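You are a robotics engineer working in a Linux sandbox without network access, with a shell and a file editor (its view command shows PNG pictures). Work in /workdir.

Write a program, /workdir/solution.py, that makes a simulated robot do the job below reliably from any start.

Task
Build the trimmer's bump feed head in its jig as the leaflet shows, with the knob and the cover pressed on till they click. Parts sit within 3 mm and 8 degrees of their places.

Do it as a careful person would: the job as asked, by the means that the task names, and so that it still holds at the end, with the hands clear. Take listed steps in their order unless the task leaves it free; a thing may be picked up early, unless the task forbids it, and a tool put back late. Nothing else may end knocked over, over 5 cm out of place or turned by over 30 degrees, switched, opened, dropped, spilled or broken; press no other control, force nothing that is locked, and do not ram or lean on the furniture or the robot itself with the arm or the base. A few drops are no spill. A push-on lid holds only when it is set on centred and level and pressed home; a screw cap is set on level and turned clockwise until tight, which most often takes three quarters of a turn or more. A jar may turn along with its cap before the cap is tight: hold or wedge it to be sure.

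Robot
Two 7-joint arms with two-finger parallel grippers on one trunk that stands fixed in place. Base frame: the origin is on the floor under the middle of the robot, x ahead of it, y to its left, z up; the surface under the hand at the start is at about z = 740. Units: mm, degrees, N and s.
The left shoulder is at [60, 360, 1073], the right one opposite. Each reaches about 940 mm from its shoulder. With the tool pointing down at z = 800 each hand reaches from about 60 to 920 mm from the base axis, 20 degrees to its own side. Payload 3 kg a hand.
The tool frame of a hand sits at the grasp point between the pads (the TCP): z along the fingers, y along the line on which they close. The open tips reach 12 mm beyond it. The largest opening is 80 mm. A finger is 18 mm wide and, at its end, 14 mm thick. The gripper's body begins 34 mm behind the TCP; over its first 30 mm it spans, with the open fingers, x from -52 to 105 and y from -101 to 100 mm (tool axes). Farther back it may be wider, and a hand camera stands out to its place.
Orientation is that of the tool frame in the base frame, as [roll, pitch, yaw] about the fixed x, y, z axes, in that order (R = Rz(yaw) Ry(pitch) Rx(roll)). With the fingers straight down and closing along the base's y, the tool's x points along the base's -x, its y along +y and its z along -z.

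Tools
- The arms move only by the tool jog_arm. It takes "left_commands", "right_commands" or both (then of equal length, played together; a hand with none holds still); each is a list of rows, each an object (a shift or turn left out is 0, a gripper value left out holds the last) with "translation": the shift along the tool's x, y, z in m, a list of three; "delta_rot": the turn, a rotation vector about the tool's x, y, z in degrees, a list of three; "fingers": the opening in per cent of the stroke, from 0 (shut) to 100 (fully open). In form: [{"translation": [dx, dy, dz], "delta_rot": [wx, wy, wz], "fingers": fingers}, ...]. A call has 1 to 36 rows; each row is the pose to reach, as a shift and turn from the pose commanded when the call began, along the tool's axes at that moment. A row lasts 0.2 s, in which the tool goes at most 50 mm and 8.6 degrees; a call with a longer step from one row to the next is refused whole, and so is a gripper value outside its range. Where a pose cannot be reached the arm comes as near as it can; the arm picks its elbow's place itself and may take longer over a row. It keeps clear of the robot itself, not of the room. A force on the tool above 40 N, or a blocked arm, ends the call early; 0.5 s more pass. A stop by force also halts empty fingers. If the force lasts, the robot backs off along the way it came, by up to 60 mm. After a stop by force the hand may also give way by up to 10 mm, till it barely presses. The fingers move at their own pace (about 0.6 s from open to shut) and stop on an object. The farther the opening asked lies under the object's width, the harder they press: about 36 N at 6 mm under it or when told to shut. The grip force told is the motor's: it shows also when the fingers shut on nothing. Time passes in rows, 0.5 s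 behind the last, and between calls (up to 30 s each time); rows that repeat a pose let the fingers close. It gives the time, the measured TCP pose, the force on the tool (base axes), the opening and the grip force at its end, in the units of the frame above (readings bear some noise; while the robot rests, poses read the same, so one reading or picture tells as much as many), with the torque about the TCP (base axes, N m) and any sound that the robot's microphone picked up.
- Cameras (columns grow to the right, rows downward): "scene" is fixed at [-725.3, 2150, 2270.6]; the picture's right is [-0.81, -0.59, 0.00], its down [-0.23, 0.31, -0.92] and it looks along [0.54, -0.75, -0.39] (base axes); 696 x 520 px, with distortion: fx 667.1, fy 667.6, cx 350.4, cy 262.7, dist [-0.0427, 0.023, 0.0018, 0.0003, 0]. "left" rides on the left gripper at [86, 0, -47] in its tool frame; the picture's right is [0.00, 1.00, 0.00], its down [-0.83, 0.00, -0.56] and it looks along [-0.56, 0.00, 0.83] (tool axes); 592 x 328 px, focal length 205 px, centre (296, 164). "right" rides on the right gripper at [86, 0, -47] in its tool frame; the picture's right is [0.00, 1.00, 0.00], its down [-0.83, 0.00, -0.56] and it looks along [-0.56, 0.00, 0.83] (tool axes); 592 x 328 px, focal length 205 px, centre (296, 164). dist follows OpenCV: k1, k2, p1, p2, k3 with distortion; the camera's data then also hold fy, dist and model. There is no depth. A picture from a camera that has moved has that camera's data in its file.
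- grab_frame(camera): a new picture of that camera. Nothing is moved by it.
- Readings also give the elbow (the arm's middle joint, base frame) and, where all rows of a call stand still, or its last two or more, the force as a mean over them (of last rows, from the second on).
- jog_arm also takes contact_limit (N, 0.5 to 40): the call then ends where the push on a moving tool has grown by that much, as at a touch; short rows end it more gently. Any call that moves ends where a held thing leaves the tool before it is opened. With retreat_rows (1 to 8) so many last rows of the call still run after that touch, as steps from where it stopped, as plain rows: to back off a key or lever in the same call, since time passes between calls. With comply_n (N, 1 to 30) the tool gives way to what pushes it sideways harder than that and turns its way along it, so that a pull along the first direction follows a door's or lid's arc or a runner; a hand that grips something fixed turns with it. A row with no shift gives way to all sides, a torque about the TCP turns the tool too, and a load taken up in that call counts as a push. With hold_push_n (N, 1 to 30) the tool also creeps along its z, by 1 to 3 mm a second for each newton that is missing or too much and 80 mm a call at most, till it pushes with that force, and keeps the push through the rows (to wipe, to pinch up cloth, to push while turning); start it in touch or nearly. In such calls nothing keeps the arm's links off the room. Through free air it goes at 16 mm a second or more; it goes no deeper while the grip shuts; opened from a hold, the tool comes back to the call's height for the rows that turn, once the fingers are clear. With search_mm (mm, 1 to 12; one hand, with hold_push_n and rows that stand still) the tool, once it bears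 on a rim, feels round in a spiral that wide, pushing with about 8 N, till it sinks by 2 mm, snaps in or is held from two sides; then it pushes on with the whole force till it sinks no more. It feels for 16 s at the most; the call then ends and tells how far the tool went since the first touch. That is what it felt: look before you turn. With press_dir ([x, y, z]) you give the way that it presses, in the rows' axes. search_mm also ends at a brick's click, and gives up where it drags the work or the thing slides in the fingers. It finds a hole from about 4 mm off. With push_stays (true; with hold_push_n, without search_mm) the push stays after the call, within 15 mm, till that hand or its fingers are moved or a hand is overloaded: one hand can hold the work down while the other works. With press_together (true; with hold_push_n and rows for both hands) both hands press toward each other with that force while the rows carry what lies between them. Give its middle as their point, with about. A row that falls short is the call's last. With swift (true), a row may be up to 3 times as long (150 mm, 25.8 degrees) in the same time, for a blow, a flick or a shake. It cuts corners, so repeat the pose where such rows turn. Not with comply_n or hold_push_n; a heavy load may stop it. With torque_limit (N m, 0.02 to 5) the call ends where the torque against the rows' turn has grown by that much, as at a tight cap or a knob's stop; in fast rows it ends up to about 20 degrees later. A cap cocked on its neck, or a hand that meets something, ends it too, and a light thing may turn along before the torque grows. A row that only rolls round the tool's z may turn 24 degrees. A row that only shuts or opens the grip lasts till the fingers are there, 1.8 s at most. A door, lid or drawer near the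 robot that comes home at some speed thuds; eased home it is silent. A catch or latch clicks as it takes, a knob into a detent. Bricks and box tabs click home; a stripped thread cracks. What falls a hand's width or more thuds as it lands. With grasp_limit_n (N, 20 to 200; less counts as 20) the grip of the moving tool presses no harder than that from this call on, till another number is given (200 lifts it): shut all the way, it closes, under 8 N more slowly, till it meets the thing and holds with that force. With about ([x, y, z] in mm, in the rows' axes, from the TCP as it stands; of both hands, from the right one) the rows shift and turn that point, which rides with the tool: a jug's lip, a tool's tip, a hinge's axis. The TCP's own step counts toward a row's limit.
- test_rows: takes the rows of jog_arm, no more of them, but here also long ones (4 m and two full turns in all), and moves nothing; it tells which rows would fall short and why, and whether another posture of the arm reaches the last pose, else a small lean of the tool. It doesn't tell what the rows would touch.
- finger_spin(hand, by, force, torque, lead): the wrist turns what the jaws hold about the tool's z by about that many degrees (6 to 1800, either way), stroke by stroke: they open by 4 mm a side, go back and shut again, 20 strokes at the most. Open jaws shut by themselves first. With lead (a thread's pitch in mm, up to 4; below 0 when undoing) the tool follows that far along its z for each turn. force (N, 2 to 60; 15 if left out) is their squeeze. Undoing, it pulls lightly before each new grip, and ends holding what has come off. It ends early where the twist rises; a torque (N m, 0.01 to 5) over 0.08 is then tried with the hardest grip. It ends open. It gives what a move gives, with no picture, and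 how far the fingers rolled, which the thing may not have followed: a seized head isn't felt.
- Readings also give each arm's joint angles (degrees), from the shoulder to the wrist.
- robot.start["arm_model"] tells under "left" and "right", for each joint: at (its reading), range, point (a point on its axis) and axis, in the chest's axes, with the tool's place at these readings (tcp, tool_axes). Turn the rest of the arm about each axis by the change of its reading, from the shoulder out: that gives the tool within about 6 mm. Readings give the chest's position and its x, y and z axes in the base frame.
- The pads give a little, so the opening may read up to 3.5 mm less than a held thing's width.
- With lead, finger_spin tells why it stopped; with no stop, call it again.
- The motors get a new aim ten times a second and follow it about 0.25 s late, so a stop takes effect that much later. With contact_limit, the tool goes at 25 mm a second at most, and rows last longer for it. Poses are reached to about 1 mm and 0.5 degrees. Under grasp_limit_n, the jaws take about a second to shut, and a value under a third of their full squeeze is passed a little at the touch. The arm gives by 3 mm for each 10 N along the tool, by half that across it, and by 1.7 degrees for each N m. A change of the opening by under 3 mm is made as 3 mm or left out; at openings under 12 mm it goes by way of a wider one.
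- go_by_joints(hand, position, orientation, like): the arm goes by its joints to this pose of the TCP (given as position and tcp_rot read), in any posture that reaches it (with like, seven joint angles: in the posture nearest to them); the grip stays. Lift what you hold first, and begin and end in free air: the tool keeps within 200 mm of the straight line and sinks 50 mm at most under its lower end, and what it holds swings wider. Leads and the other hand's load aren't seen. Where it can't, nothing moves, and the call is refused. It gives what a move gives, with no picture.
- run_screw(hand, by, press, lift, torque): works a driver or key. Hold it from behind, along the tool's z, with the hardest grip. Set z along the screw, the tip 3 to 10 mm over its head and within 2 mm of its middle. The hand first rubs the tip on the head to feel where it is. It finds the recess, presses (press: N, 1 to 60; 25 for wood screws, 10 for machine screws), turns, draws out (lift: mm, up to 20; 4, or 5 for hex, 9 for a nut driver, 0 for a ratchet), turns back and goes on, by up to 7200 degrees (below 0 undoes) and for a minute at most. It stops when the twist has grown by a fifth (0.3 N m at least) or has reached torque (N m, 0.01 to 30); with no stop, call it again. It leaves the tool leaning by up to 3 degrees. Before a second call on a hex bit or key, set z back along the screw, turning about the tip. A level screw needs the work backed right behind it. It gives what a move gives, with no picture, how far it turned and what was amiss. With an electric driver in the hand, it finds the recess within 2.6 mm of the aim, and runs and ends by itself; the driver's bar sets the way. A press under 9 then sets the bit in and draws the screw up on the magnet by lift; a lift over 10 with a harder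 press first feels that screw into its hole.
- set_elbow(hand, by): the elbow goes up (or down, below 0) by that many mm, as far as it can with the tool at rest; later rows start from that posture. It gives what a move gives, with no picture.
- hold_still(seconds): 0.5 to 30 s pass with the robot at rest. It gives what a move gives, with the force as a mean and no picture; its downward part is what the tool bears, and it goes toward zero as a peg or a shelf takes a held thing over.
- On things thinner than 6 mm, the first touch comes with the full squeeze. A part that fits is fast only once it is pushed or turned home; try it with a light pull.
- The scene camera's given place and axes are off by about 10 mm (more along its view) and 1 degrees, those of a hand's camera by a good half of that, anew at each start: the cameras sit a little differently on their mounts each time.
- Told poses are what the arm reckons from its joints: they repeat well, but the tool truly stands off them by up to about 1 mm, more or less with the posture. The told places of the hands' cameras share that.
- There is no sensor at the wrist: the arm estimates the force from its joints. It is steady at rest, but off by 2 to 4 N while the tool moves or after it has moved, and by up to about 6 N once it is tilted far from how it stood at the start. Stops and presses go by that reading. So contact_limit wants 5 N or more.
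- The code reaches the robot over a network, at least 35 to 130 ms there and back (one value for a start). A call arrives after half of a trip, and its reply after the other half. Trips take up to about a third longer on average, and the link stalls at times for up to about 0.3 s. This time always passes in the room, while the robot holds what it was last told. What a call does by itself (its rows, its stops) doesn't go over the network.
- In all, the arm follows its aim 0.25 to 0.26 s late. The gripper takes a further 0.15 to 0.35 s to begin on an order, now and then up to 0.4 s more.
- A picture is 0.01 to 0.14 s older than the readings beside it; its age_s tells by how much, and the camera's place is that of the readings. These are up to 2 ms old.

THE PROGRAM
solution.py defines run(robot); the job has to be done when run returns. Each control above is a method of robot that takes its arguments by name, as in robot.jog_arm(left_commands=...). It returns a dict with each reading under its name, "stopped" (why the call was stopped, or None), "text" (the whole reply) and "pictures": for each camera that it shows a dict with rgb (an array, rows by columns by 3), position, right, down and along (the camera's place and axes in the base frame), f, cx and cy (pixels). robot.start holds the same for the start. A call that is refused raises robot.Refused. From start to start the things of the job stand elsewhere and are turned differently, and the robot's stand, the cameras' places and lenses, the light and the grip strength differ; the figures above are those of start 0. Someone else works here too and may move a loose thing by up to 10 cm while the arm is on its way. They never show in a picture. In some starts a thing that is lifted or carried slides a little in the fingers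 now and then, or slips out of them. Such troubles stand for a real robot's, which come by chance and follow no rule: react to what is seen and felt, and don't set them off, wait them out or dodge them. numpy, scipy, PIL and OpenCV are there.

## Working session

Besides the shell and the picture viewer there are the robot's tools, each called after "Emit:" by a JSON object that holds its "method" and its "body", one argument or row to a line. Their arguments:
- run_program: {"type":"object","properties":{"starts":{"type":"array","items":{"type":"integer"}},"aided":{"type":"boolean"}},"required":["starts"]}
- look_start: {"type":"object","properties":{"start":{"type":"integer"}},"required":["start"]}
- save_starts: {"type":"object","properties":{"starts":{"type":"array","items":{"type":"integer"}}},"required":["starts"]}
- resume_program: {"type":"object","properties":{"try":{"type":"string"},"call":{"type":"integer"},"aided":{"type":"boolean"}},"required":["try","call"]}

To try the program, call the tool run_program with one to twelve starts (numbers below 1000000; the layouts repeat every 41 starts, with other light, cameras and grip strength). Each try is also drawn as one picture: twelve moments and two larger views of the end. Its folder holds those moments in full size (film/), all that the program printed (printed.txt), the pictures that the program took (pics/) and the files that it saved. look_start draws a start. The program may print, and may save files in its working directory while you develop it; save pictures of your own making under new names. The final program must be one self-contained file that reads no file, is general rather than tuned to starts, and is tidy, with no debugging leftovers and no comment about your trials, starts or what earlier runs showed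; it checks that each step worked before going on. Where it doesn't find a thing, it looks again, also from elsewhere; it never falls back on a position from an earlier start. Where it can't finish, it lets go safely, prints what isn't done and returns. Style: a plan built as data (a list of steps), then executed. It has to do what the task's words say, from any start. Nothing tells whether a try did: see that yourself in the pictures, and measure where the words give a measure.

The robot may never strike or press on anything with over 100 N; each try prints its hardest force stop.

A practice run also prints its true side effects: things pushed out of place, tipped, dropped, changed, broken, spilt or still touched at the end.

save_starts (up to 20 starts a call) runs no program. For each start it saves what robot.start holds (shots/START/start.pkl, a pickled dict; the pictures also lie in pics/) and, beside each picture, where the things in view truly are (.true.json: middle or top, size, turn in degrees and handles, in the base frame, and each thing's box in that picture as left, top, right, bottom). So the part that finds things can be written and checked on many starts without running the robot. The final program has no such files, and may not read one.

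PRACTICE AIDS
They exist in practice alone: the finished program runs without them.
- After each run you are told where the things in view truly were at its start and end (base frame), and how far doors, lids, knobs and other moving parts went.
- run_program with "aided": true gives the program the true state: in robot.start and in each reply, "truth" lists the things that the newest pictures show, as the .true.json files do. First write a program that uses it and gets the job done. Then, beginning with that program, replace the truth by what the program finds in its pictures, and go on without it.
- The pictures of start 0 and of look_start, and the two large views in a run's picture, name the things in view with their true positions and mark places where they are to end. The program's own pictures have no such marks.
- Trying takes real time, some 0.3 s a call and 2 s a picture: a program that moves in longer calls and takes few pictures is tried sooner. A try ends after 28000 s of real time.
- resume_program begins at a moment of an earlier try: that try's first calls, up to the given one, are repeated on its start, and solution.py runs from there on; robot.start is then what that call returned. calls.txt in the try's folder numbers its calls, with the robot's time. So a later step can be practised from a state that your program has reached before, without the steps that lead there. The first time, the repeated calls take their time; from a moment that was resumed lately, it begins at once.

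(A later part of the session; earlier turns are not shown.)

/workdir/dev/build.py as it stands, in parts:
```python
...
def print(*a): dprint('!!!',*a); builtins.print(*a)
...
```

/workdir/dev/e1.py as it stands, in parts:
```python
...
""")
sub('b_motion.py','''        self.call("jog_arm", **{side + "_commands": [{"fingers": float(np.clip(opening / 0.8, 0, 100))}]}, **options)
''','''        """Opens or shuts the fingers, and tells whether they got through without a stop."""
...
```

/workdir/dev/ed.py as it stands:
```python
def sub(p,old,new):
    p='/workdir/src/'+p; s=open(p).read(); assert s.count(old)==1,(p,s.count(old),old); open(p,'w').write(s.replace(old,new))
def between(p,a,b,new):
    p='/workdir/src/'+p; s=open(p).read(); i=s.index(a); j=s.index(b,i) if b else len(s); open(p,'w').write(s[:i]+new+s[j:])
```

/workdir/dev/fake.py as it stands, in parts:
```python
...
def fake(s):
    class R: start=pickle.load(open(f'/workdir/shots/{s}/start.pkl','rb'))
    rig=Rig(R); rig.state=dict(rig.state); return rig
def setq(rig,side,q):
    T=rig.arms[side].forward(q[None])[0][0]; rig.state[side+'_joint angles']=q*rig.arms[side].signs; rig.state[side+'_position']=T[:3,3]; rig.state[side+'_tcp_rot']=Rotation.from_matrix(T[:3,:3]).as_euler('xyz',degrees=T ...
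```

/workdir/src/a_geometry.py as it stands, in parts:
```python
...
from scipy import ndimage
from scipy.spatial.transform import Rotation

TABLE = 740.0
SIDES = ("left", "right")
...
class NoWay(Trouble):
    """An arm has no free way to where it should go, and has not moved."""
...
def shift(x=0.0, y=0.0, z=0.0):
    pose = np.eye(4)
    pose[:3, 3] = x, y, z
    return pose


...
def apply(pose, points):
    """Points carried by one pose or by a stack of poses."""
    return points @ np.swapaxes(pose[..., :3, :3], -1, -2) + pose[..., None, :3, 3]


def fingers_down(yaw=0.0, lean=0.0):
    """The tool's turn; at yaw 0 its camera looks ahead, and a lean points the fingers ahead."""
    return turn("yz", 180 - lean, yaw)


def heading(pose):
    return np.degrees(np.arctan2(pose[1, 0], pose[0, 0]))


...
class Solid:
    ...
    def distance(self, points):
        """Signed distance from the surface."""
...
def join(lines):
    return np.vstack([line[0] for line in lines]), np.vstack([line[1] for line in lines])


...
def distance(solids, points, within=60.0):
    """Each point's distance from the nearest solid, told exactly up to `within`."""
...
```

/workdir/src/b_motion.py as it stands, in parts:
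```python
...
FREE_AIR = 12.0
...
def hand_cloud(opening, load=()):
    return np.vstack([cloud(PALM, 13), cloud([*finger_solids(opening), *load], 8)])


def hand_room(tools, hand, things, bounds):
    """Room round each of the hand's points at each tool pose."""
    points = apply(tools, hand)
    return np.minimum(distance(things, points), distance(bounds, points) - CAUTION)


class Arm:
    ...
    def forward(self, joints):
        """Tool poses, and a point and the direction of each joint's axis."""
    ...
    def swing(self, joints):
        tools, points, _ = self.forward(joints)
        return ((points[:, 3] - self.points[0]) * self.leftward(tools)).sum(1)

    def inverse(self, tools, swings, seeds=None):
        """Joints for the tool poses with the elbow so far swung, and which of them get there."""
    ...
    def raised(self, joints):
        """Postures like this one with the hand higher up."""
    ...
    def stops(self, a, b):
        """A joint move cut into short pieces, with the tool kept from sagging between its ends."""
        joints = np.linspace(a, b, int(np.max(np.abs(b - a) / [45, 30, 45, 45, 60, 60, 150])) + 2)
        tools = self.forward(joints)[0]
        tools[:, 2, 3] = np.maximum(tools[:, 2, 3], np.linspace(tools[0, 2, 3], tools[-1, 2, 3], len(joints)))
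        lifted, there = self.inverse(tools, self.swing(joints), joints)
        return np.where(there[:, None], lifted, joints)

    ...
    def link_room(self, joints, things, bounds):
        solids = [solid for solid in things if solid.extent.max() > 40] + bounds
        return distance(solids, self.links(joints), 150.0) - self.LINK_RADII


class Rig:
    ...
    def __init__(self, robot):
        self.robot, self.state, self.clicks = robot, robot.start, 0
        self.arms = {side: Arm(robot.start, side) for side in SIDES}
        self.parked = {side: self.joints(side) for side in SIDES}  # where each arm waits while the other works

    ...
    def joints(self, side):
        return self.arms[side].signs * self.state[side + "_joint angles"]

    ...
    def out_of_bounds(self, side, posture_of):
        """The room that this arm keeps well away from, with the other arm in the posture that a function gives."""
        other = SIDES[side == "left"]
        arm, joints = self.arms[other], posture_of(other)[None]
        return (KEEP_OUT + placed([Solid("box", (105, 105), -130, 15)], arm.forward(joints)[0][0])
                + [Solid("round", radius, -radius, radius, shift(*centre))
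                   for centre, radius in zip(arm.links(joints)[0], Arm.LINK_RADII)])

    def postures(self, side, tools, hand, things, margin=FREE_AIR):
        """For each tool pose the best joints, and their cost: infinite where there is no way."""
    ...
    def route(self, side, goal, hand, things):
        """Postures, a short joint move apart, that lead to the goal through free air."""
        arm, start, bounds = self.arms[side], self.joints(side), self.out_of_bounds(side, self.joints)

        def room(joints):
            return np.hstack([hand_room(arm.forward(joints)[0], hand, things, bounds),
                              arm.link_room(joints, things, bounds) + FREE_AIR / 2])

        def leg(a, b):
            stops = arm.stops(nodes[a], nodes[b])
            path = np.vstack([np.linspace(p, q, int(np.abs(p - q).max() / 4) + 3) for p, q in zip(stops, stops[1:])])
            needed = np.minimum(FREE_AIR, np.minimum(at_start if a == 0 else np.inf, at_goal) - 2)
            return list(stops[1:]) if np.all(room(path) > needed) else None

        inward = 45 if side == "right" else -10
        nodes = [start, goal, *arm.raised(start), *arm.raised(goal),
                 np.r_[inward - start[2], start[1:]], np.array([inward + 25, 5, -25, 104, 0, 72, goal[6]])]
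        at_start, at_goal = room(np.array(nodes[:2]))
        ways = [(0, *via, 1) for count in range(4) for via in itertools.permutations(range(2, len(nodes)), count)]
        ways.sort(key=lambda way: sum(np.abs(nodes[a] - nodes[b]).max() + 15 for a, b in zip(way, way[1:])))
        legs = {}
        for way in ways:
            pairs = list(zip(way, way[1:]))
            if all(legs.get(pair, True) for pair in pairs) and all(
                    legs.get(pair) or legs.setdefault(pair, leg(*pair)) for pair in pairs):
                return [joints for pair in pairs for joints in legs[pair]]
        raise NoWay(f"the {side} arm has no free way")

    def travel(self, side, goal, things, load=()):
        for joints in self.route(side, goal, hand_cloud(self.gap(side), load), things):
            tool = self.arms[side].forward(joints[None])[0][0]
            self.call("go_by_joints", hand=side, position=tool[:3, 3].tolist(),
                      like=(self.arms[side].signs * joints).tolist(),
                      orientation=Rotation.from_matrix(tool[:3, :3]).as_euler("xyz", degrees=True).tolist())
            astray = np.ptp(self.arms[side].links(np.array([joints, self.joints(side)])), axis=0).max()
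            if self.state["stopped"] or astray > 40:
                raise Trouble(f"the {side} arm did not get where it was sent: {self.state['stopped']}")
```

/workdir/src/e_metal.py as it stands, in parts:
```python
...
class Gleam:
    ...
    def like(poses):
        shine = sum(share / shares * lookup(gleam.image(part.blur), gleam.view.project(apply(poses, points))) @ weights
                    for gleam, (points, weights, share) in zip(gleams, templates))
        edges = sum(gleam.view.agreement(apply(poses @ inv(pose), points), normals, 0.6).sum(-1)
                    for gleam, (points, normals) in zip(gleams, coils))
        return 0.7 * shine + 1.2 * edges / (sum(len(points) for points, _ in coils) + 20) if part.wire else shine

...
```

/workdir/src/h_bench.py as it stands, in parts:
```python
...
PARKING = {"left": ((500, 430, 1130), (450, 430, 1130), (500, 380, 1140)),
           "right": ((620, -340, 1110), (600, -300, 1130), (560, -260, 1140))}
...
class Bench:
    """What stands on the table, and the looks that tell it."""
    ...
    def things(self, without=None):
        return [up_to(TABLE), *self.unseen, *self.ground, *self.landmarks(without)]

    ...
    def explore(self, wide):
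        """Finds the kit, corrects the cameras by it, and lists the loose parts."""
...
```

```bash
cd /workdir && cat src/i_grips.py; cat runs/032_start2019/calls.txt | cut -c1-200
```

```text
from h_bench import *  # DEV


# ---------------------------------------------------------------- choosing grips

HOVER = 45.0
BODY = cloud(PALM, 13)
SWEPT_BODY = np.vstack([BODY, BODY - [0, 0, HOVER]])
UP = np.array([0, 0, 1.0])


@dataclass
class Grip:
    hold: np.ndarray  # the part's pose in the tool frame
    tool: np.ndarray  # the tool's pose as it takes the part
    widths: tuple  # the least and the most that the part measures between the pads
    opening: float
    cost: float
    slant: np.ndarray  # the part's turn as it is let go,
    rest: np.ndarray  # and once it has settled


@dataclass
class Move:
    """Taking a part with one grip, and bringing it to its seat or to a better place to take it from."""

    cost: float
    side: str = None
    grip: Grip = None
    goal: np.ndarray = None
    joints: tuple = ()
    fitting: bool = False
    dragging: bool = False


def fingertips_on(point, tool):
    """The tool, turned as it is, with the lowest edge of its fingertips at the point."""
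    edge = apply(tool, np.array([[9 * np.clip(-12 * tool[2, 0], -1, 1), 0, 12]]))[0]
    return shift(*(point - edge)) @ tool


def pad_place(faces, axes, floors):
    """Where a tool with these axes has most of the faces under its pads, its tips over the floors, and how much."""
    middle, along = np.array([0, 0, np.mean(faces.heights)]), span(10, 1)
    depth = np.full(len(along), -3.0)
    for up, level in floors:
        rise, _, sink = up @ axes
        depth = np.minimum(depth, (up @ middle + along * rise - 9 * abs(rise) - level) / -sink - 12)
    origins = middle + along[:, None] * axes[:, 0] + depth[:, None] * axes[:, 2]
    face = grid(np.linspace(-faces.half, faces.half, 5), np.linspace(*faces.heights, 14))
    face = face @ np.array([np.cross(axes[:, 1], UP), UP])
    x, _, z = np.moveaxis((face - origins[:, None]) @ axes, -1, 0)
    covered = ramp(np.minimum(9.5 - np.abs(x), np.minimum(12.5 - z, z + 6.5)), 0, 2).mean(1) * np.ptp(faces.heights)
    best = np.argmax(covered - 0.04 * np.abs(along))
    return origins[best], covered[best]


def grips(item, fitting):
    """All the ways to hold the item for fitting it, or for standing it upright elsewhere."""
    kind, found, bottom = item.kind, [], lowest(item.kind, item.pose)
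    lying = 45 < tilt(item.pose) < 135
    for flip, faces in itertools.product(kind.flips, kind.faces[:1] if fitting else kind.faces):
        pose = item.pose @ flip
        if tilt(pose) > (45 if fitting else 135):
            continue
        for yaw, lean, share in grid(np.r_[faces.yaws, np.add(faces.yaws, 180)] - 90,
                                     span(30, 5) if fitting else span(70, 2.5 if lying else 10),
                                     (0, 0.5, 0.75, 1) if lying else (0,)):
            tool = fingers_down(yaw, lean)
            way = pose[2, :3] @ tool[:3, :3]
            if way[2] > -0.5 or abs(way[1]) > (0.2 if lying else 0.5):
                continue
            slant = nudge(np.eye(4), np.r_[0, 0, 0, tool[:3, 1] * np.sign(lean) * share * faces.slant])
            foot = lowest(kind, slant)
            floors = [(pose[2, :3], bottom + 1.4 - pose[2, 3]),
                      (slant[2, :3], kind.tips if fitting or kind.paint else foot + 2.5)]
            tool[:3, 3], covered = pad_place(faces, tool[:3, :3], floors)
            headroom = np.inf if fitting else apply(slant @ tool, BODY)[:, 2].min() - foot
            if covered > 2.5 and headroom > -8:
                cost = 10 / covered + 2.5 * share ** 2 + (lean / (15 if fitting else 45)) ** 2
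                cost += 3 * ramp(headroom, 10, 2)
                found.append(Grip(inv(tool), pose @ tool, (faces.width,) * 2, faces.width + (14 if kind.paint else 10),
                                  cost, slant, np.eye(4)))
    return found


def tight_grips(item):
    """Any way to get hold of a small part where there is little room, to put it down elsewhere just as it is."""
    kind, found, middle = item.kind, [], item.pose[:3, 3]
    lie, points = shift(*-middle) @ item.pose, apply(item.pose, kind.skin[0])
    bottom, top = points[:, 2].min(), points[:, 2].max()
    thickest = (item.pose @ [0, 0, np.mean(kind.faces[0].heights), 1])[:3]
    square = heading(item.pose @ turn("y", 90 * (tilt(item.pose) > 45)))
    for yaw, lean, roll in grid(range(0, 360, 15), range(-50, 31, 10), (-10, 0, 10)):
        tool = fingers_down(square + yaw, -lean) @ turn("x", roll)
        along, across, down = tool[:3, :3].T
        for aside, tips in itertools.product((-6, 0, 6), (bottom + 1.4, top - 4.5)):
            tip = thickest + aside * along
            spread = (points - tip)[np.abs((points - tip) @ along) < 11] @ across
            tip = tip + (spread.max() + spread.min()) / 2 * across
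            tip[2] = tips + 9 * abs(along[2]) + (np.ptp(spread) / 2 + 12) * abs(across[2])
            x, y, z = ((points - tip) @ tool[:3, :3]).T
            covered = min(np.mean((np.abs(x) < 9) & (z < -1) & (sign * y > 0)) for sign in (1, -1))
            if covered > 0.02:
                pose = shift(*(tip - 12 * down)) @ tool
                cost = (1 + 0.3 / covered + (abs((yaw + 45) % 90 - 45) / 15) ** 2 + (lean / 30) ** 2 + abs(roll) / 5
                        + abs(aside) / 4 + (tips > bottom + 2))
                found.append(Grip(inv(pose) @ item.pose, pose, (7, np.ptp(spread)), np.ceil(np.ptp(spread)) + 6,
                                  cost, lie, lie))
    return found


def tool_costs(bench, side, tools, openings, item):
    """The best joints for each tool pose near the table, and its cost; without openings the fingers don't count."""
    things = bench.things(item)
    rounded = np.c_[(tools * [20, 20, 20, 1]).reshape(-1, 16), openings].round()
    _, first, back = np.unique(rounded, return_index=True, return_inverse=True, axis=0)
    tools, openings = tools[first], openings[first]
    joints, costs = np.zeros((len(tools), 7)), np.zeros(len(tools))
    for opening in set(openings) - {0}:
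        tips = cloud(finger_solids(opening), 6)
        points = apply(tools[openings == opening], np.vstack([tips, tips - [0, 0, 20]]))
        room = distance(things, points + 3 * UP).min(1)
        tightness = 4 * (1 + 2 * item.misses) * np.exp((1.8 - np.maximum(room, 0)) / 1.5)
        costs[openings == opening] = np.where((distance(things, points).min(1) < 0.2) | (room < 1.8), np.inf, tightness)
    free = np.isfinite(costs)
    joints[free], more = bench.rig.postures(side, tools[free], SWEPT_BODY, things, 3.5)
    costs[free] += more
    return joints[back.ravel()], costs[back.ravel()]


def cost_of_taking(bench, side, item, shifts, choices):
    """For each shift, the cost of the best of these grips when it is shifted so."""
    tools = (shifts[:, None] @ np.array([grip.tool for grip in choices])).reshape(-1, 4, 4)
    _, costs = tool_costs(bench, side, tools, np.tile([grip.opening for grip in choices], len(shifts)), item)
    return costs.reshape(len(shifts), -1).min(1)


def seat_goals(bench, side, item, seat):
    goals = [bench.housing[side] @ seat @ turn("z", yaw) for yaw in range(0, 360, item.kind.period or 20)]
    return np.array(goals), np.zeros(len(goals))


def spot_goals(bench, side, item, rest):
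    """Places on the floor for the item to rest in this way, and the cost of taking it up again from each."""
    goals = np.array([shift(*spot) @ turn("z", yaw) for spot in bench.free_spots(item) for yaw in range(0, 360, 30)])
    if not len(goals):
        raise Trouble(f"there is no free place for the {item.kind.name}")
    resting = Item(item.kind, shift(z=-lowest(item.kind, rest)) @ rest, 1)
    choices = [grip for grip in grips(resting, tilt(rest) < 45) if apply(grip.tool, BODY)[:, 2].min() > 5]
    costs = cost_of_taking(bench, side, item, goals, sorted(choices, key=lambda grip: grip.cost)[:8])
    return goals, np.minimum(costs / 3, 6) + np.linspace(0, 1, len(goals))


def best_move(bench, side, item, choices, seat):
    """The best of these grips for bringing the item to its seat or, without one, to a free place."""
    best, fitting = Move(np.inf), seat is not None
    if not choices:
        return best
    joints, costs = tool_costs(bench, side, np.array([grip.tool for grip in choices]),
                               np.array([grip.opening for grip in choices]), item)
    costs += [grip.cost for grip in choices]
    order = np.argsort(costs)[:min(np.isfinite(costs).sum(), 400 if fitting else 60)]
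    if not len(order):
        return best
    goals, tolls = seat_goals(bench, side, item, seat) if fitting else spot_goals(bench, side, item, choices[0].rest)
    for k in order:
        if costs[k] + 1 > best.cost:
            break
        grip = choices[k]
        if bench.rig.arms[side].like(joints[k], grip.tool @ shift(z=-HOVER)) is None:
            continue
        poses = goals if fitting else goals @ shift(z=-lowest(item.kind, grip.slant)) @ grip.slant
        postures, ends = tool_costs(bench, side, poses @ inv(grip.hold),
                                    np.full(len(goals), 0 if fitting else grip.opening), item)
        end = np.argmin(ends + tolls)
        if costs[k] + ends[end] + tolls[end] < best.cost:
            best = Move(costs[k] + ends[end] + tolls[end], side, grip, poses[end], (joints[k], postures[end]), fitting)
    return best


def best_drag(bench, side, item):
    """The best way to draw a small part along its floor, under the shut fingers, to where they can get round it."""
    middle, points = item.pose[:3, 3], apply(item.pose, cloud(item.kind.model, 3))
    ways = np.array([far * turn("z", way)[:3, 0] for way, far in grid(range(0, 360, 10), (20, 35, 50))])
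    room = distance(bench.things(item), points + 2 * UP + np.linspace(0, ways, 9)[:, :, None]).min(2)
    floors = bench.level_floors(middle + ways, 8)
    ways = ways[(room.min(0) > np.minimum(room[0], 1) - 1) & (np.abs(floors - points[:, 2].min()) < 4)]
    if not len(ways):
        return Move(np.inf)
    ways = np.array([shift(*way) for way in ways])
    tolls = cost_of_taking(bench, side, item, ways, sorted(tight_grips(item), key=lambda grip: grip.cost)[:600:4])
    tolls += np.linalg.norm(ways[:, :3, 3], axis=1) / 50
    way, top = ways[tolls.argmin()], np.r_[middle[:2], points[:, 2].max() - 1]
    draws = grid(range(0, 360, 15), span(40, 10), span(5, 5), span(7, 7))
    tools = np.array([fingertips_on(top + turn("z", yaw)[:3, :2] @ aside, fingers_down(yaw, lean))
                      for yaw, lean, *aside in draws])
    (joints, costs), (_, ends) = (tool_costs(bench, side, poses, np.ones(len(tools)), item)
                                  for poses in (tools, way @ tools))
    costs += ends + tolls.min() + np.abs(draws) @ [0, 0.06, 0.2, 0.1]
    k = costs.argmin()
    if np.isinf(costs[k]):
        return Move(np.inf)
    grip = Grip(inv(tools[k]) @ item.pose, tools[k], (0, 0), 0, 0, np.eye(4), np.eye(4))
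    return Move(costs[k], side, grip, way @ item.pose, (joints[k],), dragging=True)


def choose_move(bench, item, seat, sides):
    """The best way to the seat for one of these arms; failing a good one, the way to a better place."""
    upright = not 45 < tilt(item.pose) < 135
    ways = [(lambda side: best_move(bench, side, item, grips(item, True), seat), 0),
            (lambda side: best_move(bench, side, item, grips(item, False), None), 4 + 20 * (item.stood and upright))]
    if item.kind.skin:
        ways += [(lambda side: best_move(bench, side, item, tight_grips(item), None), 10 + 20 * item.stood),
                 (lambda side: best_drag(bench, side, item), 14 + 20 * item.stood)]
    best = Move(np.inf)
    for (plan, toll), side in itertools.product(ways, sides):
        if best.cost > toll + 7:
            move = plan(side)
            move.cost += toll + 2.5 * (side != item.side)
            print('   move', side, toll, round(move.cost, 1))  # DEV
            best = min(best, move, key=lambda move: move.cost)
    return best
1 1.2 s jog_arm
2 1.9 s jog_arm
3 4.2 s go_by_joints
4 6.1 s jog_arm
5 6.9 s jog_arm
6 8.1 s jog_arm
7 8.9 s jog_arm
8 10.1 s jog_arm
9 10.8 s jog_arm
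10 12.0 s jog_arm
11 12.8 s jog_arm
12 14.0 s jog_arm
13 14.8 s jog_arm
14 16.0 s jog_arm
15 16.8 s jog_arm
16 18.0 s jog_arm
17 18.8 s jog_arm
18 20.0 s jog_arm
19 20.7 s jog_arm
20 22.0 s jog_arm
21 22.8 s jog_arm
22 24.0 s jog_arm
23 24.8 s jog_arm
24 26.0 s jog_arm
25 26.8 s jog_arm
26 27.9 s jog_arm
27 28.7 s jog_arm
28 30.0 s jog_arm
29 30.7 s jog_arm
```

Emit:
{"method": "save_starts", "body": {
  "starts": [2019,2017,2009,2018,2020]
}}

```text
shots/2019: start.pkl, pics/000_scene.true.json, pics/000_right.true.json, pics/000_left.true.json
shots/2017: start.pkl, pics/000_scene.true.json, pics/000_right.true.json, pics/000_left.true.json
shots/2009: start.pkl, pics/000_scene.true.json, pics/000_right.true.json, pics/000_left.true.json
shots/2018: start.pkl, pics/000_scene.true.json, pics/000_right.true.json, pics/000_left.true.json
shots/2020: start.pkl, pics/000_scene.true.json, pics/000_right.true.json, pics/000_left.true.json
```

```bash
cd /workdir && cat dev/fake.py dev/rep.py dev/show.py dev/ed.py; ls shots | wc -l; ls runs/032_start2019 runs/032_start2019/*
```

```text
import sys,pickle,time; sys.path.insert(0,'/workdir/src')
from b_motion import *
np.set_printoptions(suppress=True,precision=1,linewidth=200)
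def fake(s):
    class R: start=pickle.load(open(f'/workdir/shots/{s}/start.pkl','rb'))
    rig=Rig(R); rig.state=dict(rig.state); return rig
def setq(rig,side,q):
    T=rig.arms[side].forward(q[None])[0][0]; rig.state[side+'_joint angles']=q*rig.arms[side].signs; rig.state[side+'_position']=T[:3,3]; rig.state[side+'_tcp_rot']=Rotation.from_matrix(T[:3,:3]).as_euler('xyz',degrees=True)
import sys,glob,re
for d in sorted(glob.glob(f'/workdir/runs/{sys.argv[1]}_*'),key=lambda d:int(d.split('start')[1])):
    out=[]; s=int(d.split('start')[1])
    try: L=open(d+'/log.txt').read().splitlines()
    except OSError: print(d,'no log'); continue
    for l in L:
        w=re.sub(r'^\[\d+ t\d+\] +','',l).split()
        if not w: continue
        if w[0]=='prepared': kind=w[1]
        m=re.search(r'TRUE-est \[(.*?)\] yaw (\S+) tilt (\S+) \(est yaw (\S+)',l)
        if w[0]=='pressed' and m:
            off=[float(x) for x in m[1].split()]; dy=(float(m[2])+90-float(m[4])+90)%180-90; tl=float(m[3])%180; tl=min(tl,180-tl)
            if max(map(abs,off))>2.8 or tl>4 or kind in('cover','eyelet') and abs(dy)>4: out.append(f'**BAD{off},{dy:.0f},{tl:.0f}**')
        if w[0]=='=====': out.append('|')
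        elif w[0]=='prepared': out.append(f"{w[1][:3]}:{w[2][0]}{'' if w[3]=='fit' else w[3][0].upper()}{'' if float(w[4])<6 else '('+w[4]+')'}")
        elif w[0]=='sunk': out.append(f'{float(w[1]):.0f}' if abs(float(w[1]))>1.5 else '.')
        elif w[0]=='felt': out.append('F')
        elif w[0]=='pushed': out.append('c' if w[2]!='0' else 'NOCLICK'+w[1])
        elif w[0]=='pressed' and abs(float(w[1]))>1.4: out.append('P'+w[1])
        elif w[0]=='again': out.append('AGAIN')
        elif w[0]=='survey': out.append('SURVEY'+w[1][0])
        elif w[0]=='!!!': out.append('<'+l.split(': ',1)[-1][:44]+'>')
        elif w[0]=='STOPPED': out.append('STOP:'+l.split(': ',1)[-1][4:18])
        elif w[0]=='HEARD' and 'snap' not in l: out.append(l.split('heard: ')[1][:-2].upper())
        elif w[0]=='Traceback': out.append('CRASH')
    print(s,f'({s%41})',' '.join(out),L[-1])
from data import *
from j_job import *
def run_log(name):
    f=sorted(glob.glob(f'/workdir/runs/*{name}/data.pkl'))[-1]; log=pickle.load(open(f,'rb'))
    for e in log:
        e['pic']['rgb']=cv2.imdecode(e['pic']['rgb'],1); e['view']=View(e['pic'],e['tool'],e['gap'],e['mount'],e['gains'][e['side']])
    return log
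def dots(v,sets,zoom=2):
    im=cv2.resize(np.clip(v.rgb,0,255).astype(np.uint8),None,fx=zoom,fy=zoom,interpolation=cv2.INTER_CUBIC)
    for solids,others,col in sets:
        for u in v.project(v.outline(solids,4,others)[0]):
            q=(u+.5)*zoom-.5; cv2.circle(im,(int(q[0]*4),int(q[1]*4)),4,col,-1,cv2.LINE_AA,2)
    return im
if __name__=='__main__':
    log=run_log(sys.argv[1]); ims=[]
    for e in log:
        if any(e['tag'].startswith(t) for t in sys.argv[2].split(',')):
            v=e['view']; sets=[]
            if 'hold' in e and len(sys.argv)>3:
                k=KINDS[e['tag'].split()[1]]; part=placed(k.model,e['tool']@e['hold']); sets=[(part,[],(255,0,0)),(placed(HOUSING,e['housing']),part,(0,255,0))]
            im=dots(v,sets)[:,300:900].copy(); cv2.putText(im,e['tag'],(5,20),0,.7,(255,255,0),2); ims.append(im)
    sheet(ims[:6],3,'show')
def sub(p,old,new):
    p='/workdir/src/'+p; s=open(p).read(); assert s.count(old)==1,(p,s.count(old),old); open(p,'w').write(s.replace(old,new))
def between(p,a,b,new):
    p='/workdir/src/'+p; s=open(p).read(); i=s.index(a); j=s.index(b,i) if b else len(s); open(p,'w').write(s[:i]+new+s[j:])
49
runs/032_start2019/calls.txt
runs/032_start2019/data.pkl
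runs/032_start2019/film.png
runs/032_start2019/log.txt
runs/032_start2019/printed.txt
runs/032_start2019/solution.py

runs/032_start2019:
calls.txt
data.pkl
film
film.png
log.txt
pics
printed.txt
solution.py

runs/032_start2019/film:
00_0s.png
01_6s.png
02_6s.png
03_12s.png
04_12s.png
05_18s.png
06_18s.png
07_24s.png
08_24s.png
09_30s.png
10_30s.png
11_31s.png

runs/032_start2019/pics:
000_left.json
000_left.png
000_right.json
000_right.png
000_scene.json
000_scene.png
```

```bash
cd /workdir/dev && cat > t_2019.py <<'E'
from fake import *
from j_job import *
rig=fake(2019)
for s in SIDES: print(s, rig.tool(s)[:3,3], rig.joints(s), rig.state[s+'_elbow'], rig.arms[s].points[0], rig.arms[s].swing(rig.joints(s)[None]))
b=Bench(rig)
for s in SIDES:
    tool=rig.tool(s); t=shift(z=max(TABLE+335-tool[2,3],0))@tool
    q=rig.arms[s].like(rig.joints(s),t); setq(rig,s,q); rig.parked[s]=q; print(s,q)
for side in SIDES:
    tools=np.array([shift(*p)@fingers_down() for p in PARKING[side]])
    j,c=rig.postures(side,tools,hand_cloud(80),b.things()); print(side,j,c)
    for k in range(3):
        try: r=rig.route(side,j[k],hand_cloud(80),b.things()); print(len(r))
        except NoWay as e: print(e)
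    if side=='left': setq(rig,side,j[0]); rig.parked[side]=j[0]
arm=rig.arms['right']; print(arm.link_room(rig.joints('right')[None],b.things(),rig.out_of_bounds('right',rig.joints)))
E
python3 t_2019.py
```

```text
left [ 545.9  162.6 1013.7] [-16.1  -0.1  -5.9 127.6  -0.   52.5 -22. ] [135.9, 329.0, 1389.0] [  60.2  360.  1072.9] [-0.]
right [ 423.9 -292.3 1091. ] [  5.5 -32.7   4.5 147.3   2.7  65.4   8.2] [-42.0, -363.0, 1382.8] [  60.  -360.  1072.9] [15.3]
left [-21.6  -4.1  -0.5 122.8  -0.   61.3 -22.1]
right [  5.6 -32.8   4.5 147.4   2.7  65.4   8.2]
left [[  9.1 -20.   -0.  131.1  -0.   68.9   9. ]
 [ 10.2 -29.   -0.  138.8  -0.   70.2  10.2]
 [  2.6 -21.2  -0.  130.7  -0.   70.5   2.6]] [0. 0. 0.]
1
1
1
right [[  83.2   35.1  -96.   109.8   35.9   77.3  -23.2]
 [  92.9   34.5 -101.8  111.2   34.4   79.1  -18.7]
 [ 108.6   33.9 -111.3  116.7   32.    79.   -13.4]] [1.5 1.5 1.5]
the right arm has no free way
the right arm has no free way
the right arm has no free way
[[ 88.   88.   88.   92.   92.   92.   94.   66.5  33.8 -44.3  83.8 -50.6  96.4 -35.4  33.6 100.   68.3  68.3]]
```

View /workdir/runs/032_start2019/film/11_31s.png

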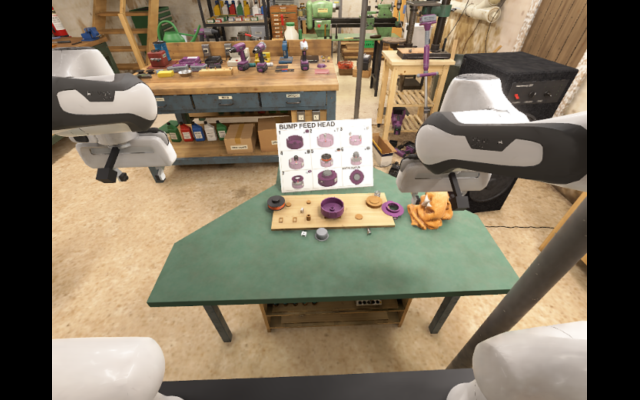

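```bash
cd /workdir/dev && cat >> t_2019.py <<'E'
side='right'; start=rig.joints(side); bounds=rig.out_of_bounds(side,rig.joints); hand=hand_cloud(80); things=b.things()
for g in (np.r_[45-start[2],start[1:]],):
    st=arm.stops(start,g); path=np.vstack([np.linspace(p,q,10) for p,q in zip(st,st[1:])])
    print(st)
    print(arm.link_room(path,things,bounds).round())
    print(hand_room(arm.forward(path)[0],hand,things,bounds).min(1))
    print(arm.forward(path)[0][:,:3,3])
    for i,bb in enumerate(bounds[:3]): print(i, distance([bb],apply(arm.forward(path)[0],hand)).min(1))
E
python3 t_2019.py | tail -45
```

```text
left [ 545.9  162.6 1013.7] [-16.1  -0.1  -5.9 127.6  -0.   52.5 -22. ] [135.9, 329.0, 1389.0] [  60.2  360.  1072.9] [-0.]
right [ 423.9 -292.3 1091. ] [  5.5 -32.7   4.5 147.3   2.7  65.4   8.2] [-42.0, -363.0, 1382.8] [  60.  -360.  1072.9] [15.3]
left [-21.6  -4.1  -0.5 122.8  -0.   61.3 -22.1]
right [  5.6 -32.8   4.5 147.4   2.7  65.4   8.2]
left [[  9.1 -20.   -0.  131.1  -0.   68.9   9. ]
 [ 10.2 -29.   -0.  138.8  -0.   70.2  10.2]
 [  2.6 -21.2  -0.  130.7  -0.   70.5   2.6]] [0. 0. 0.]
1
1
1
right [[  83.2   35.1  -96.   109.8   35.9   77.3  -23.2]
 [  92.9   34.5 -101.8  111.2   34.4   79.1  -18.7]
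 [ 108.6   33.9 -111.3  116.7   32.    79.   -13.4]] [1.5 1.5 1.5]
the right arm has no free way
the right arm has no free way
the right arm has no free way
[[ 88.   88.   88.   92.   92.   92.   94.   66.5  33.8 -44.3  83.8 -50.6  96.4 -35.4  33.6 100.   68.3  68.3]]
[[  5.6 -32.8   4.5 147.4   2.7  65.4   8.2]
 [ 40.5 -32.8   4.5 147.4   2.7  65.4   8.2]]
[[ 88.  88.  88.  92.  92.  92.  94.  67.  34. -44.  84. -51.  96. -35.  34. 100.  68.  68.]
 [ 88.  88.  88.  92.  92.  92.  94.  69.  39. -38.  96. -36. 107. -16.  50. 100.  91.  91.]
 [ 88.  88.  88.  85.  92.  92.  94.  72.  45. -32. 108. -21. 116.   2.  67. 100. 100. 100.]
 [ 88.  88.  88.  77.  92.  92.  94.  74.  51. -24. 118.  -7. 118.  21.  82. 100. 100. 100.]
 [ 88.  88.  88.  70.  92.  92.  94.  77.  57. -16. 118.   7. 118.  38.  97. 100. 100. 100.]
 [ 88.  88.  88.  62.  92.  92.  94.  80.  63.  -8. 118.  20. 118.  55. 100. 100. 100. 100.]
 [ 88.  88.  88.  55.  92.  92.  94.  82.  70.   1. 118.  34. 118.  72. 100. 100. 100. 100.]
 [ 88.  88.  87.  48.  92.  92.  94.  85.  76.  10. 118.  46. 118.  88. 100. 100. 100. 100.]
 [ 88.  87.  82.  41.  92.  92.  93.  88.  82.  20. 118.  59. 118. 100. 100. 100. 100. 100.]
 [ 82.  79.  76.  34.  89.  92.  92.  90.  88.  30. 112.  70. 107. 100. 100. 100. 100. 100.]]
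[ 0.6 23.5 45.  45.  45.  45.  45.  45.  45.  45. ]
[[ 423.9 -292.3 1091. ]
 [ 418.5 -267.8 1091. ]
 [ 411.4 -243.7 1091. ]
 [ 402.7 -220.2 1091. ]
 [ 392.5 -197.3 1091. ]
 [ 380.7 -175.2 1091. ]
 [ 367.4 -153.9 1091. ]
 [ 352.8 -133.5 1091. ]
 [ 336.8 -114.2 1091. ]
 [ 319.5  -96.  1091. ]]
0 [60. 60. 60. 60. 60. 60. 60. 60. 60. 60.]
1 [15.6 38.5 60.  60.  60.  60.  60.  60.  60.  60. ]
2 [60. 60. 60. 60. 60. 60. 60. 60. 60. 60.]
```

```bash
cd /workdir/dev && cat >> t_2019.py <<'E'
print('-----')
goal=j[0]
def room(joints): return np.hstack([hand_room(arm.forward(joints)[0], hand, things, bounds), arm.link_room(joints, things, bounds) + FREE_AIR / 2])
inward=45
nodes = [start, goal, *arm.raised(start), *arm.raised(goal), np.r_[inward - start[2], start[1:]], np.array([inward + 25, 5, -25, 104, 0, 72, goal[6]])]
at_start, at_goal = room(np.array(nodes[:2]))
for a in range(len(nodes)):
    row=[]
    for c in range(len(nodes)):
        if a==c: row.append('   .     '); continue
        stops=arm.stops(nodes[a],nodes[c]); path=np.vstack([np.linspace(p, q, int(np.abs(p - q).max() / 4) + 3) for p, q in zip(stops, stops[1:])])
        needed = np.minimum(FREE_AIR, np.minimum(at_start if a == 0 else np.inf, at_goal) - 2)
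        d=(room(path)-needed).min(0); row.append(f'{d.min():5.0f}@{d.argmin()-len(hand):4d}')
    print(a,nodes[a].round(),' '.join(row))
E
python3 t_2019.py | sed -n '/-----/,$p'
```

```text
-----
0 [  6. -33.   4. 147.   3.  65.   8.]    .        -82@   7     0@  11    -9@  11   -15@  13   -85@   7   -91@   7   -86@   7     2@-527   -10@   9
1 [ 83.  35. -96. 110.  36.  77. -23.]   -99@   9    .       -101@   9  -113@   9  -115@   9    28@  13     8@  13    -7@  13   -28@   3    24@   3
2 [  6. -34.   4. 141.   2.  73.   8.]   -58@  11  -101@   9    .        -68@  11   -67@  11  -108@   9  -123@   9  -104@   9   -58@  11   -60@   9
3 [  6. -38.   3. 132.   2.  86.   8.]   -68@  11  -113@   9   -68@  11    .        -68@  11  -118@   9  -130@   9  -116@   9   -68@  11   -68@  11
4 [  7. -42.   3. 150.   2.  71.   8.]   -66@  11  -115@   9   -67@  11   -68@  11    .       -123@   9  -137@   9  -119@   9   -59@  11   -66@  11
5 [  83.   36. -100.  104.   36.   85.  -23.]  -106@   9    28@  13  -108@   9  -118@   9  -123@   9    .          8@  13    -7@  13   -27@   3    24@   3
6 [  83.   38. -108.   95.   36.   96.  -24.]  -122@   9     8@  13  -123@   9  -130@   9  -137@   9     8@  13    .         -7@  13   -32@   7     8@  13
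7 [  96.   34. -108.  116.   33.   78.  -23.]  -102@   9    -7@  13  -104@   9  -116@   9  -119@   9    -7@  13    -7@  13    .        -32@   3    -7@  13
8 [ 41. -33.   4. 147.   3.  65.   8.]   -57@  11   -28@   3   -58@  11   -68@  11   -59@  11   -27@   3   -32@   7   -32@   3    .         -1@   3
9 [ 70.   5. -25. 104.   0.  72. -23.]   -62@   9    24@   3   -60@   9   -68@  11   -66@  11    24@   3     8@  13    -7@  13    -1@   3    .     
```

```bash
cd /workdir/dev && python3 - <<'E'
from ed import *
between('b_motion.py','        inward = 45 if side == "right" else -10\n','    def travel(','''        inward = 45 if side == "right" else -10
        nodes = np.array([start, goal, *arm.raised(start), *arm.raised(goal),
                          np.r_[inward - start[2], start[1:]], [inward + 25, 5, -25, 104, 0, 72, goal[6]]])
        at_start, at_goal = room(nodes[:2])
        blends = self.random.uniform(nodes.min(0), nodes.max(0), (60, 7))
        blends = blends[(room(blends).min(1) > 2 * FREE_AIR) & (arm.forward(blends)[0][:, 2, 3] > TABLE + 250)][:12]
        nodes, tolls = np.vstack([nodes, blends]), np.repeat([15, 150], [len(nodes), len(blends)])
        lengths, legs = np.abs(nodes[:, None] - nodes).max(2) + tolls, {}
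        while (before := dijkstra(lengths, indices=0, return_predecessors=True)[1])[1] >= 0:
            pairs = [(before[1], 1)]
            while pairs[0][0]:
                pairs.insert(0, (before[pairs[0][0]], pairs[0][0]))
            blocked = next((pair for pair in pairs if not (legs.get(pair) or legs.setdefault(pair, leg(*pair)))), None)
            if blocked is None:
                return [joints for pair in pairs for joints in legs[pair]]
            lengths[blocked] = np.inf
        raise NoWay(f"the {side} arm has no free way")

''')
sub('b_motion.py','''        self.robot, self.state, self.clicks = robot, robot.start, 0
''','''        self.robot, self.state, self.clicks, self.random = robot, robot.start, 0, np.random.default_rng(0)
''')
sub('a_geometry.py','from scipy.spatial.transform import Rotation\n','from scipy.sparse.csgraph import dijkstra\nfrom scipy.spatial.transform import Rotation\n')
E
cat > t_start.py <<'E'
from fake import *
from j_job import *
import glob,os
starts=sorted(int(os.path.basename(d)) for d in glob.glob('/workdir/shots/*'))
P={s:[] for s in SIDES}
for st in starts:
    r=fake(st)
    for s in SIDES: P[s].append(np.r_[r.tool(s)[:3,3],r.arms[s].swing(r.joints(s)[None]),heading(r.tool(s))%360,r.arms[s].points[0]])
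for s in SIDES: P[s]=np.array(P[s]); print(s,P[s].min(0),P[s].max(0),P[s].std(0))
def trial(seed):
    rg=np.random.default_rng(seed); rig=fake(starts[seed%len(starts)])
    for s in SIDES:
        lo,hi=P[s].min(0)[:4],P[s].max(0)[:4]; w=(hi-lo)*.15; x=rg.uniform(lo-w,hi+w)
        q,ok=rig.arms[s].inverse((shift(*x[:3])@fingers_down())[None],x[3:4],rig.joints(s)[None]); 
        if not ok[0]: return None
        setq(rig,s,q[0])
    x0={s:rig.tool(s)[:3,3].round() for s in SIDES}
    n=[0]
    def jog(side,t,*a,**k):
        q=rig.arms[side].like(rig.joints(side),t)
        if q is not None: setq(rig,side,q)
    def travel(side,goal,things,load=()):
        r=rig.route(side,goal,hand_cloud(80),things); n[0]+=len(r); setq(rig,side,goal)
    rig.jog=jog; rig.travel=travel
    b=Bench(rig); b.snap=lambda side: None
    import h_bench
    class Done(Exception): pass
    def fk(v): raise Done
    h_bench.find_kit=fk; t=time.time()
    for k in range(6):
        try: b.explore(k>0)
        except Done: return seed,k,n[0],round(time.time()-t,1),x0
        except NoWay as e: err=e
    return seed,99,str(err),0,x0
if __name__=='__main__':
    from multiprocessing import Pool
    R=[r for r in Pool(os.cpu_count()).map(trial,range(int(sys.argv[1]))) if r]
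    print(len(R),np.bincount([r[1] for r in R if r[1]<99]),max(r[3] for r in R))
    for r in R:
        if r[1]: print(r)
E
nproc; OMP_NUM_THREADS=1 python3 t_start.py 400; python3 t_2019.py | head -16
```

```text
2
left [ 446.2  106.1 1004.6  -20.8  179.9   59.8  359.7 1072.8] [ 681.8  339.4 1107.3    8.3  180.1   60.2  360.2 1073.2] [58.  59.  29.8  5.9  0.1  0.1  0.1  0.1]
right [ 423.9 -363.1 1004.6   -4.1  179.9   59.6 -360.3 1072.8] [ 648.9 -106.1 1113.5   19.6  180.2   60.2 -359.8 1073.2] [55.9 51.9 30.8  6.3  0.1  0.1  0.1  0.1]
390 [370  11   1   0   1   7] 4.3
(3, 1, 18, 1.5, {'left': array([ 437.,  143., 1096.]), 'right': array([ 418., -257., 1056.])})
(5, 1, 19, 1.4, {'left': array([ 657.,  316., 1058.]), 'right': array([ 406., -274., 1046.])})
(29, 5, 20, 4.2, {'left': array([ 426.,  225., 1059.]), 'right': array([ 428., -395., 1044.])})
(54, 1, 18, 1.4, {'left': array([ 479.,  228., 1000.]), 'right': array([ 415., -250., 1083.])})
(73, 1, 20, 1.6, {'left': array([ 562.,  163., 1025.]), 'right': array([ 454., -391., 1109.])})
(79, 5, 21, 4.1, {'left': array([ 693.,   93., 1112.]), 'right': array([ 416., -360., 1056.])})
(98, 1, 20, 1.5, {'left': array([700., 329., 999.]), 'right': array([ 416., -285., 1028.])})
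(115, 5, 20, 4.2, {'left': array([ 626.,  254., 1062.]), 'right': array([ 390., -362., 1077.])})
(175, 1, 21, 1.5, {'left': array([583., 231., 999.]), 'right': array([ 423., -296., 1102.])})
(189, 4, 18, 3.2, {'left': array([ 560.,  114., 1051.]), 'right': array([ 431., -392., 1015.])})
(196, 5, 21, 4.2, {'left': array([ 681.,  198., 1086.]), 'right': array([ 423., -397.,  999.])})
(204, 5, 19, 4.3, {'left': array([ 575.,  317., 1072.]), 'right': array([ 393., -334.,  997.])})
(218, 1, 20, 1.5, {'left': array([ 711.,  253., 1096.]), 'right': array([ 437., -315., 1018.])})
(270, 2, 18, 2.3, {'left': array([ 530.,  326., 1054.]), 'right': array([ 430., -343., 1094.])})
(279, 1, 19, 1.5, {'left': array([ 426.,  330., 1003.]), 'right': array([ 445., -295., 1049.])})
(297, 1, 19, 1.4, {'left': array([ 434.,  155., 1029.]), 'right': array([ 432., -392., 1115.])})
(314, 1, 20, 1.5, {'left': array([ 693.,  287., 1090.]), 'right': array([ 428., -312., 1025.])})
(355, 1, 18, 1.5, {'left': array([ 475.,  279., 1086.]), 'right': array([ 460., -384., 1012.])})
(357, 5, 20, 3.8, {'left': array([ 497.,  154., 1007.]), 'right': array([ 423., -333., 1029.])})
(379, 5, 22, 4.1, {'left': array([ 600.,  245., 1006.]), 'right': array([ 401., -364.,  992.])})
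left [ 545.9  162.6 1013.7] [-16.1  -0.1  -5.9 127.6  -0.   52.5 -22. ] [135.9, 329.0, 1389.0] [  60.2  360.  1072.9] [-0.]
right [ 423.9 -292.3 1091. ] [  5.5 -32.7   4.5 147.3   2.7  65.4   8.2] [-42.0, -363.0, 1382.8] [  60.  -360.  1072.9] [15.3]
left [-21.6  -4.1  -0.5 122.8  -0.   61.3 -22.1]
right [  5.6 -32.8   4.5 147.4   2.7  65.4   8.2]
left [[  9.1 -20.   -0.  131.1  -0.   68.9   9. ]
 [ 10.2 -29.   -0.  138.8  -0.   70.2  10.2]
 [  2.6 -21.2  -0.  130.7  -0.   70.5   2.6]] [0. 0. 0.]
1
1
1
right [[  83.2   35.1  -96.   109.8   35.9   77.3  -23.2]
 [  92.9   34.5 -101.8  111.2   34.4   79.1  -18.7]
 [ 108.6   33.9 -111.3  116.7   32.    79.   -13.4]] [1.5 1.5 1.5]
the right arm has no free way
the right arm has no free way
6
```

```bash
cd /workdir/dev && python3 - <<'E'
from ed import *
sub('b_motion.py','''        inward = 45 if side == "right" else -10
        nodes = np.array([start, goal, *arm.raised(start), *arm.raised(goal),
                          np.r_[inward - start[2], start[1:]], [inward + 25, 5, -25, 104, 0, 72, goal[6]]])
''','''        inward = 45 if side == "right" else -10
        nodes = np.array([start, goal, *arm.raised(start), *arm.raised(goal),
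                          np.r_[inward - start[2], start[1:]], np.r_[inward - 12 - start[2], start[1:]],
                          [inward, -5, 0, 115, 0, 70, start[6]], [inward + 25, 5, -25, 104, 0, 72, goal[6]]])
''')
E
OMP_NUM_THREADS=1 python3 t_start.py 600
```

```text
left [ 446.2  106.1 1004.6  -20.8  179.9   59.8  359.7 1072.8] [ 681.8  339.4 1107.3    8.3  180.1   60.2  360.2 1073.2] [58.  59.  29.8  5.9  0.1  0.1  0.1  0.1]
right [ 423.9 -363.1 1004.6   -4.1  179.9   59.6 -360.3 1072.8] [ 648.9 -106.1 1113.5   19.6  180.2   60.2 -359.8 1073.2] [55.9 51.9 30.8  6.3  0.1  0.1  0.1  0.1]
586 [586] 0.6
```

```bash
cd /workdir && sed -n 1,75p runs/032_start2017/log.txt | cut -c1-230
```

```text
[0 t0] ===== put the bolt into its socket
kit 1.49 0.39
leaflet 0.43
tries [0.53]
calibrated right [-4.7  0.4 -2.8  1.   0.5  0. ] [644.2 -70.5 740.3] -0.0 0.53
tries [0.56]
calibrated left [-2.9 -6.6  2.6  0.4 -0.6 -0.9] [645.7 -68.7 740.1] 0.0 0.56
leaflet 0.46
   peak 0.5 [ 573. -249.  762.]
   made out cover 0.45 [ 572.6 -247.1  759.5] 8 3
   peak 0.62 [690. 183. 774.]
   peak 0.3 [ 759. -135.  756.]
   made out spool 0.55 [690.2 183.9 769. ] 19 0
   peak 0.8 [ 753. -132.  774.]
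   peak 0.44 [516. 138. 756.]
   peak 0.23 [ 576. -162.  756.]
   made out knob 0.52 [ 752.2 -132.4  767.9] 0 0
   peak 0.73 [ 575. -153.  766.]
   peak 0.73 [555.  31. 758.]
   peak 0.68 [571. -51. 770.]
   peak 0.59 [519. 141. 746.]
   peak 0.27 [307. 273. 758.]
   peak 0.25 [329. 255. 770.]
   peak 0.24 [595. -71. 770.]
   made out bolt 0.76 [ 582.1 -158.6  758.5] 83 -130 [0.35 0.76 0.62 0.66 0.63 0.4  0.56] 4
   made out eyelet 0.73 [551.6  31.5 747.4] 90 1 [0.47 0.64 0.7  0.73 0.66 0.45 0.49] 4
   made out eyelet 0.77 [571.5 -50.7 763.1] 0 138 [0.53 0.62 0.77 0.76 0.62 0.36 0.45] 4
   made out spring 0.82 [512.6 142.3 753.2] 0 -1 [0.34 0.42 0.4  0.43 0.49 0.82 0.59] 4
   made out bolt 0.83 [ 581.3 -159.2  760.1] 83 -129 [0.32 0.83 0.57 0.62 0.61 0.4  0.56] 3
   move right 0 inf
   move left 0 inf
   move right 4 inf
   move left 4 inf
   move right 10 16.8
[81 t146] prepared bolt right stage 16.8 tool [180.   0. 141.] TRUE-est [ 0.7  0.2 -0.1] yaw -134.0 tilt 83 (est yaw -129.0 tilt 83.0)
   confirm 1.0 0.7
[87 t166] gripped 0.0 off [-0.   1.2 -3. ] TRUE-est [ 1.7  0.2 -0.1] yaw -129.0 tilt 90 (est yaw -129.0 tilt 83.0)
[87 t166] gap 0.0
!!! To put the bolt into its socket, it tries again: the bolt is not in the fingers.
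   peak 0.54 [ 571. -249.  762.]
   made out cover 0.52 [ 571.8 -247.4  761. ] 8 3
   peak 0.69 [691. 183. 774.]
   peak 0.24 [ 757. -138.  756.]
   made out spool 0.55 [690.4 183.9 769.2] 19 -2
   peak 0.81 [ 754. -132.  774.]
   peak 0.47 [514. 141. 756.]
   made out knob 0.49 [ 753.6 -130.7  767.1] 0 0
   peak 0.75 [554.  31. 758.]
   peak 0.68 [ 578. -155.  766.]
   peak 0.67 [570. -51. 770.]
   peak 0.65 [516. 135. 746.]
   peak 0.31 [302. 265. 758.]
   peak 0.26 [330. 269. 774.]
   peak 0.24 [ 306. -193.  774.]
   made out eyelet 0.79 [552.4  31.1 749.9] 90 1 [0.39 0.43 0.74 0.79 0.64 0.42 0.46] 4
   made out bolt 0.75 [ 583.2 -160.   759.6] 83 -128 [0.22 0.75 0.53 0.56 0.61 0.35 0.45] 4
   made out eyelet 0.76 [570.9 -51.5 762.9] 0 138 [0.47 0.51 0.76 0.71 0.54 0.35 0.41] 4
   made out spring 0.75 [512.4 141.  753.7] 0 -2 [0.38 0.49 0.38 0.42 0.58 0.75 0.63] 4
   made out bolt 0.84 [ 583.2 -160.   759.8] 83 -127 [0.27 0.84 0.57 0.63 0.6  0.39 0.54] 3
   move right 0 inf
   move left 0 inf
   move right 4 inf
   move left 4 inf
   move right 10 16.9
[129 t257] prepared bolt right stage 16.9 tool [-180.    0.  143.] TRUE-est [ 0.8  0.  -0.1] yaw -133.0 tilt 83 (est yaw -126.8 tilt 83.0)
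   confirm 1.0 0.71
[135 t275] gripped 0.0 off [-0.7 -0.4 -3. ] TRUE-est [ 0.6 -0.8 -0.1] yaw -127.0 tilt 90 (est yaw -126.8 tilt 83.0)
[135 t275] gap 0.0
!!! To put the bolt into its socket, it tries again: the bolt is not in the fingers.
   peak 0.55 [ 573. -249.  762.]
   made out cover 0.45 [ 571.8 -247.4  761. ] 8 3
   peak 0.67 [690. 183. 774.]
   peak 0.26 [ 756. -132.  762.]
   made out spool 0.49 [690.  184.1 769. ] 18 0
   peak 0.81 [ 756. -132.  774.]
```

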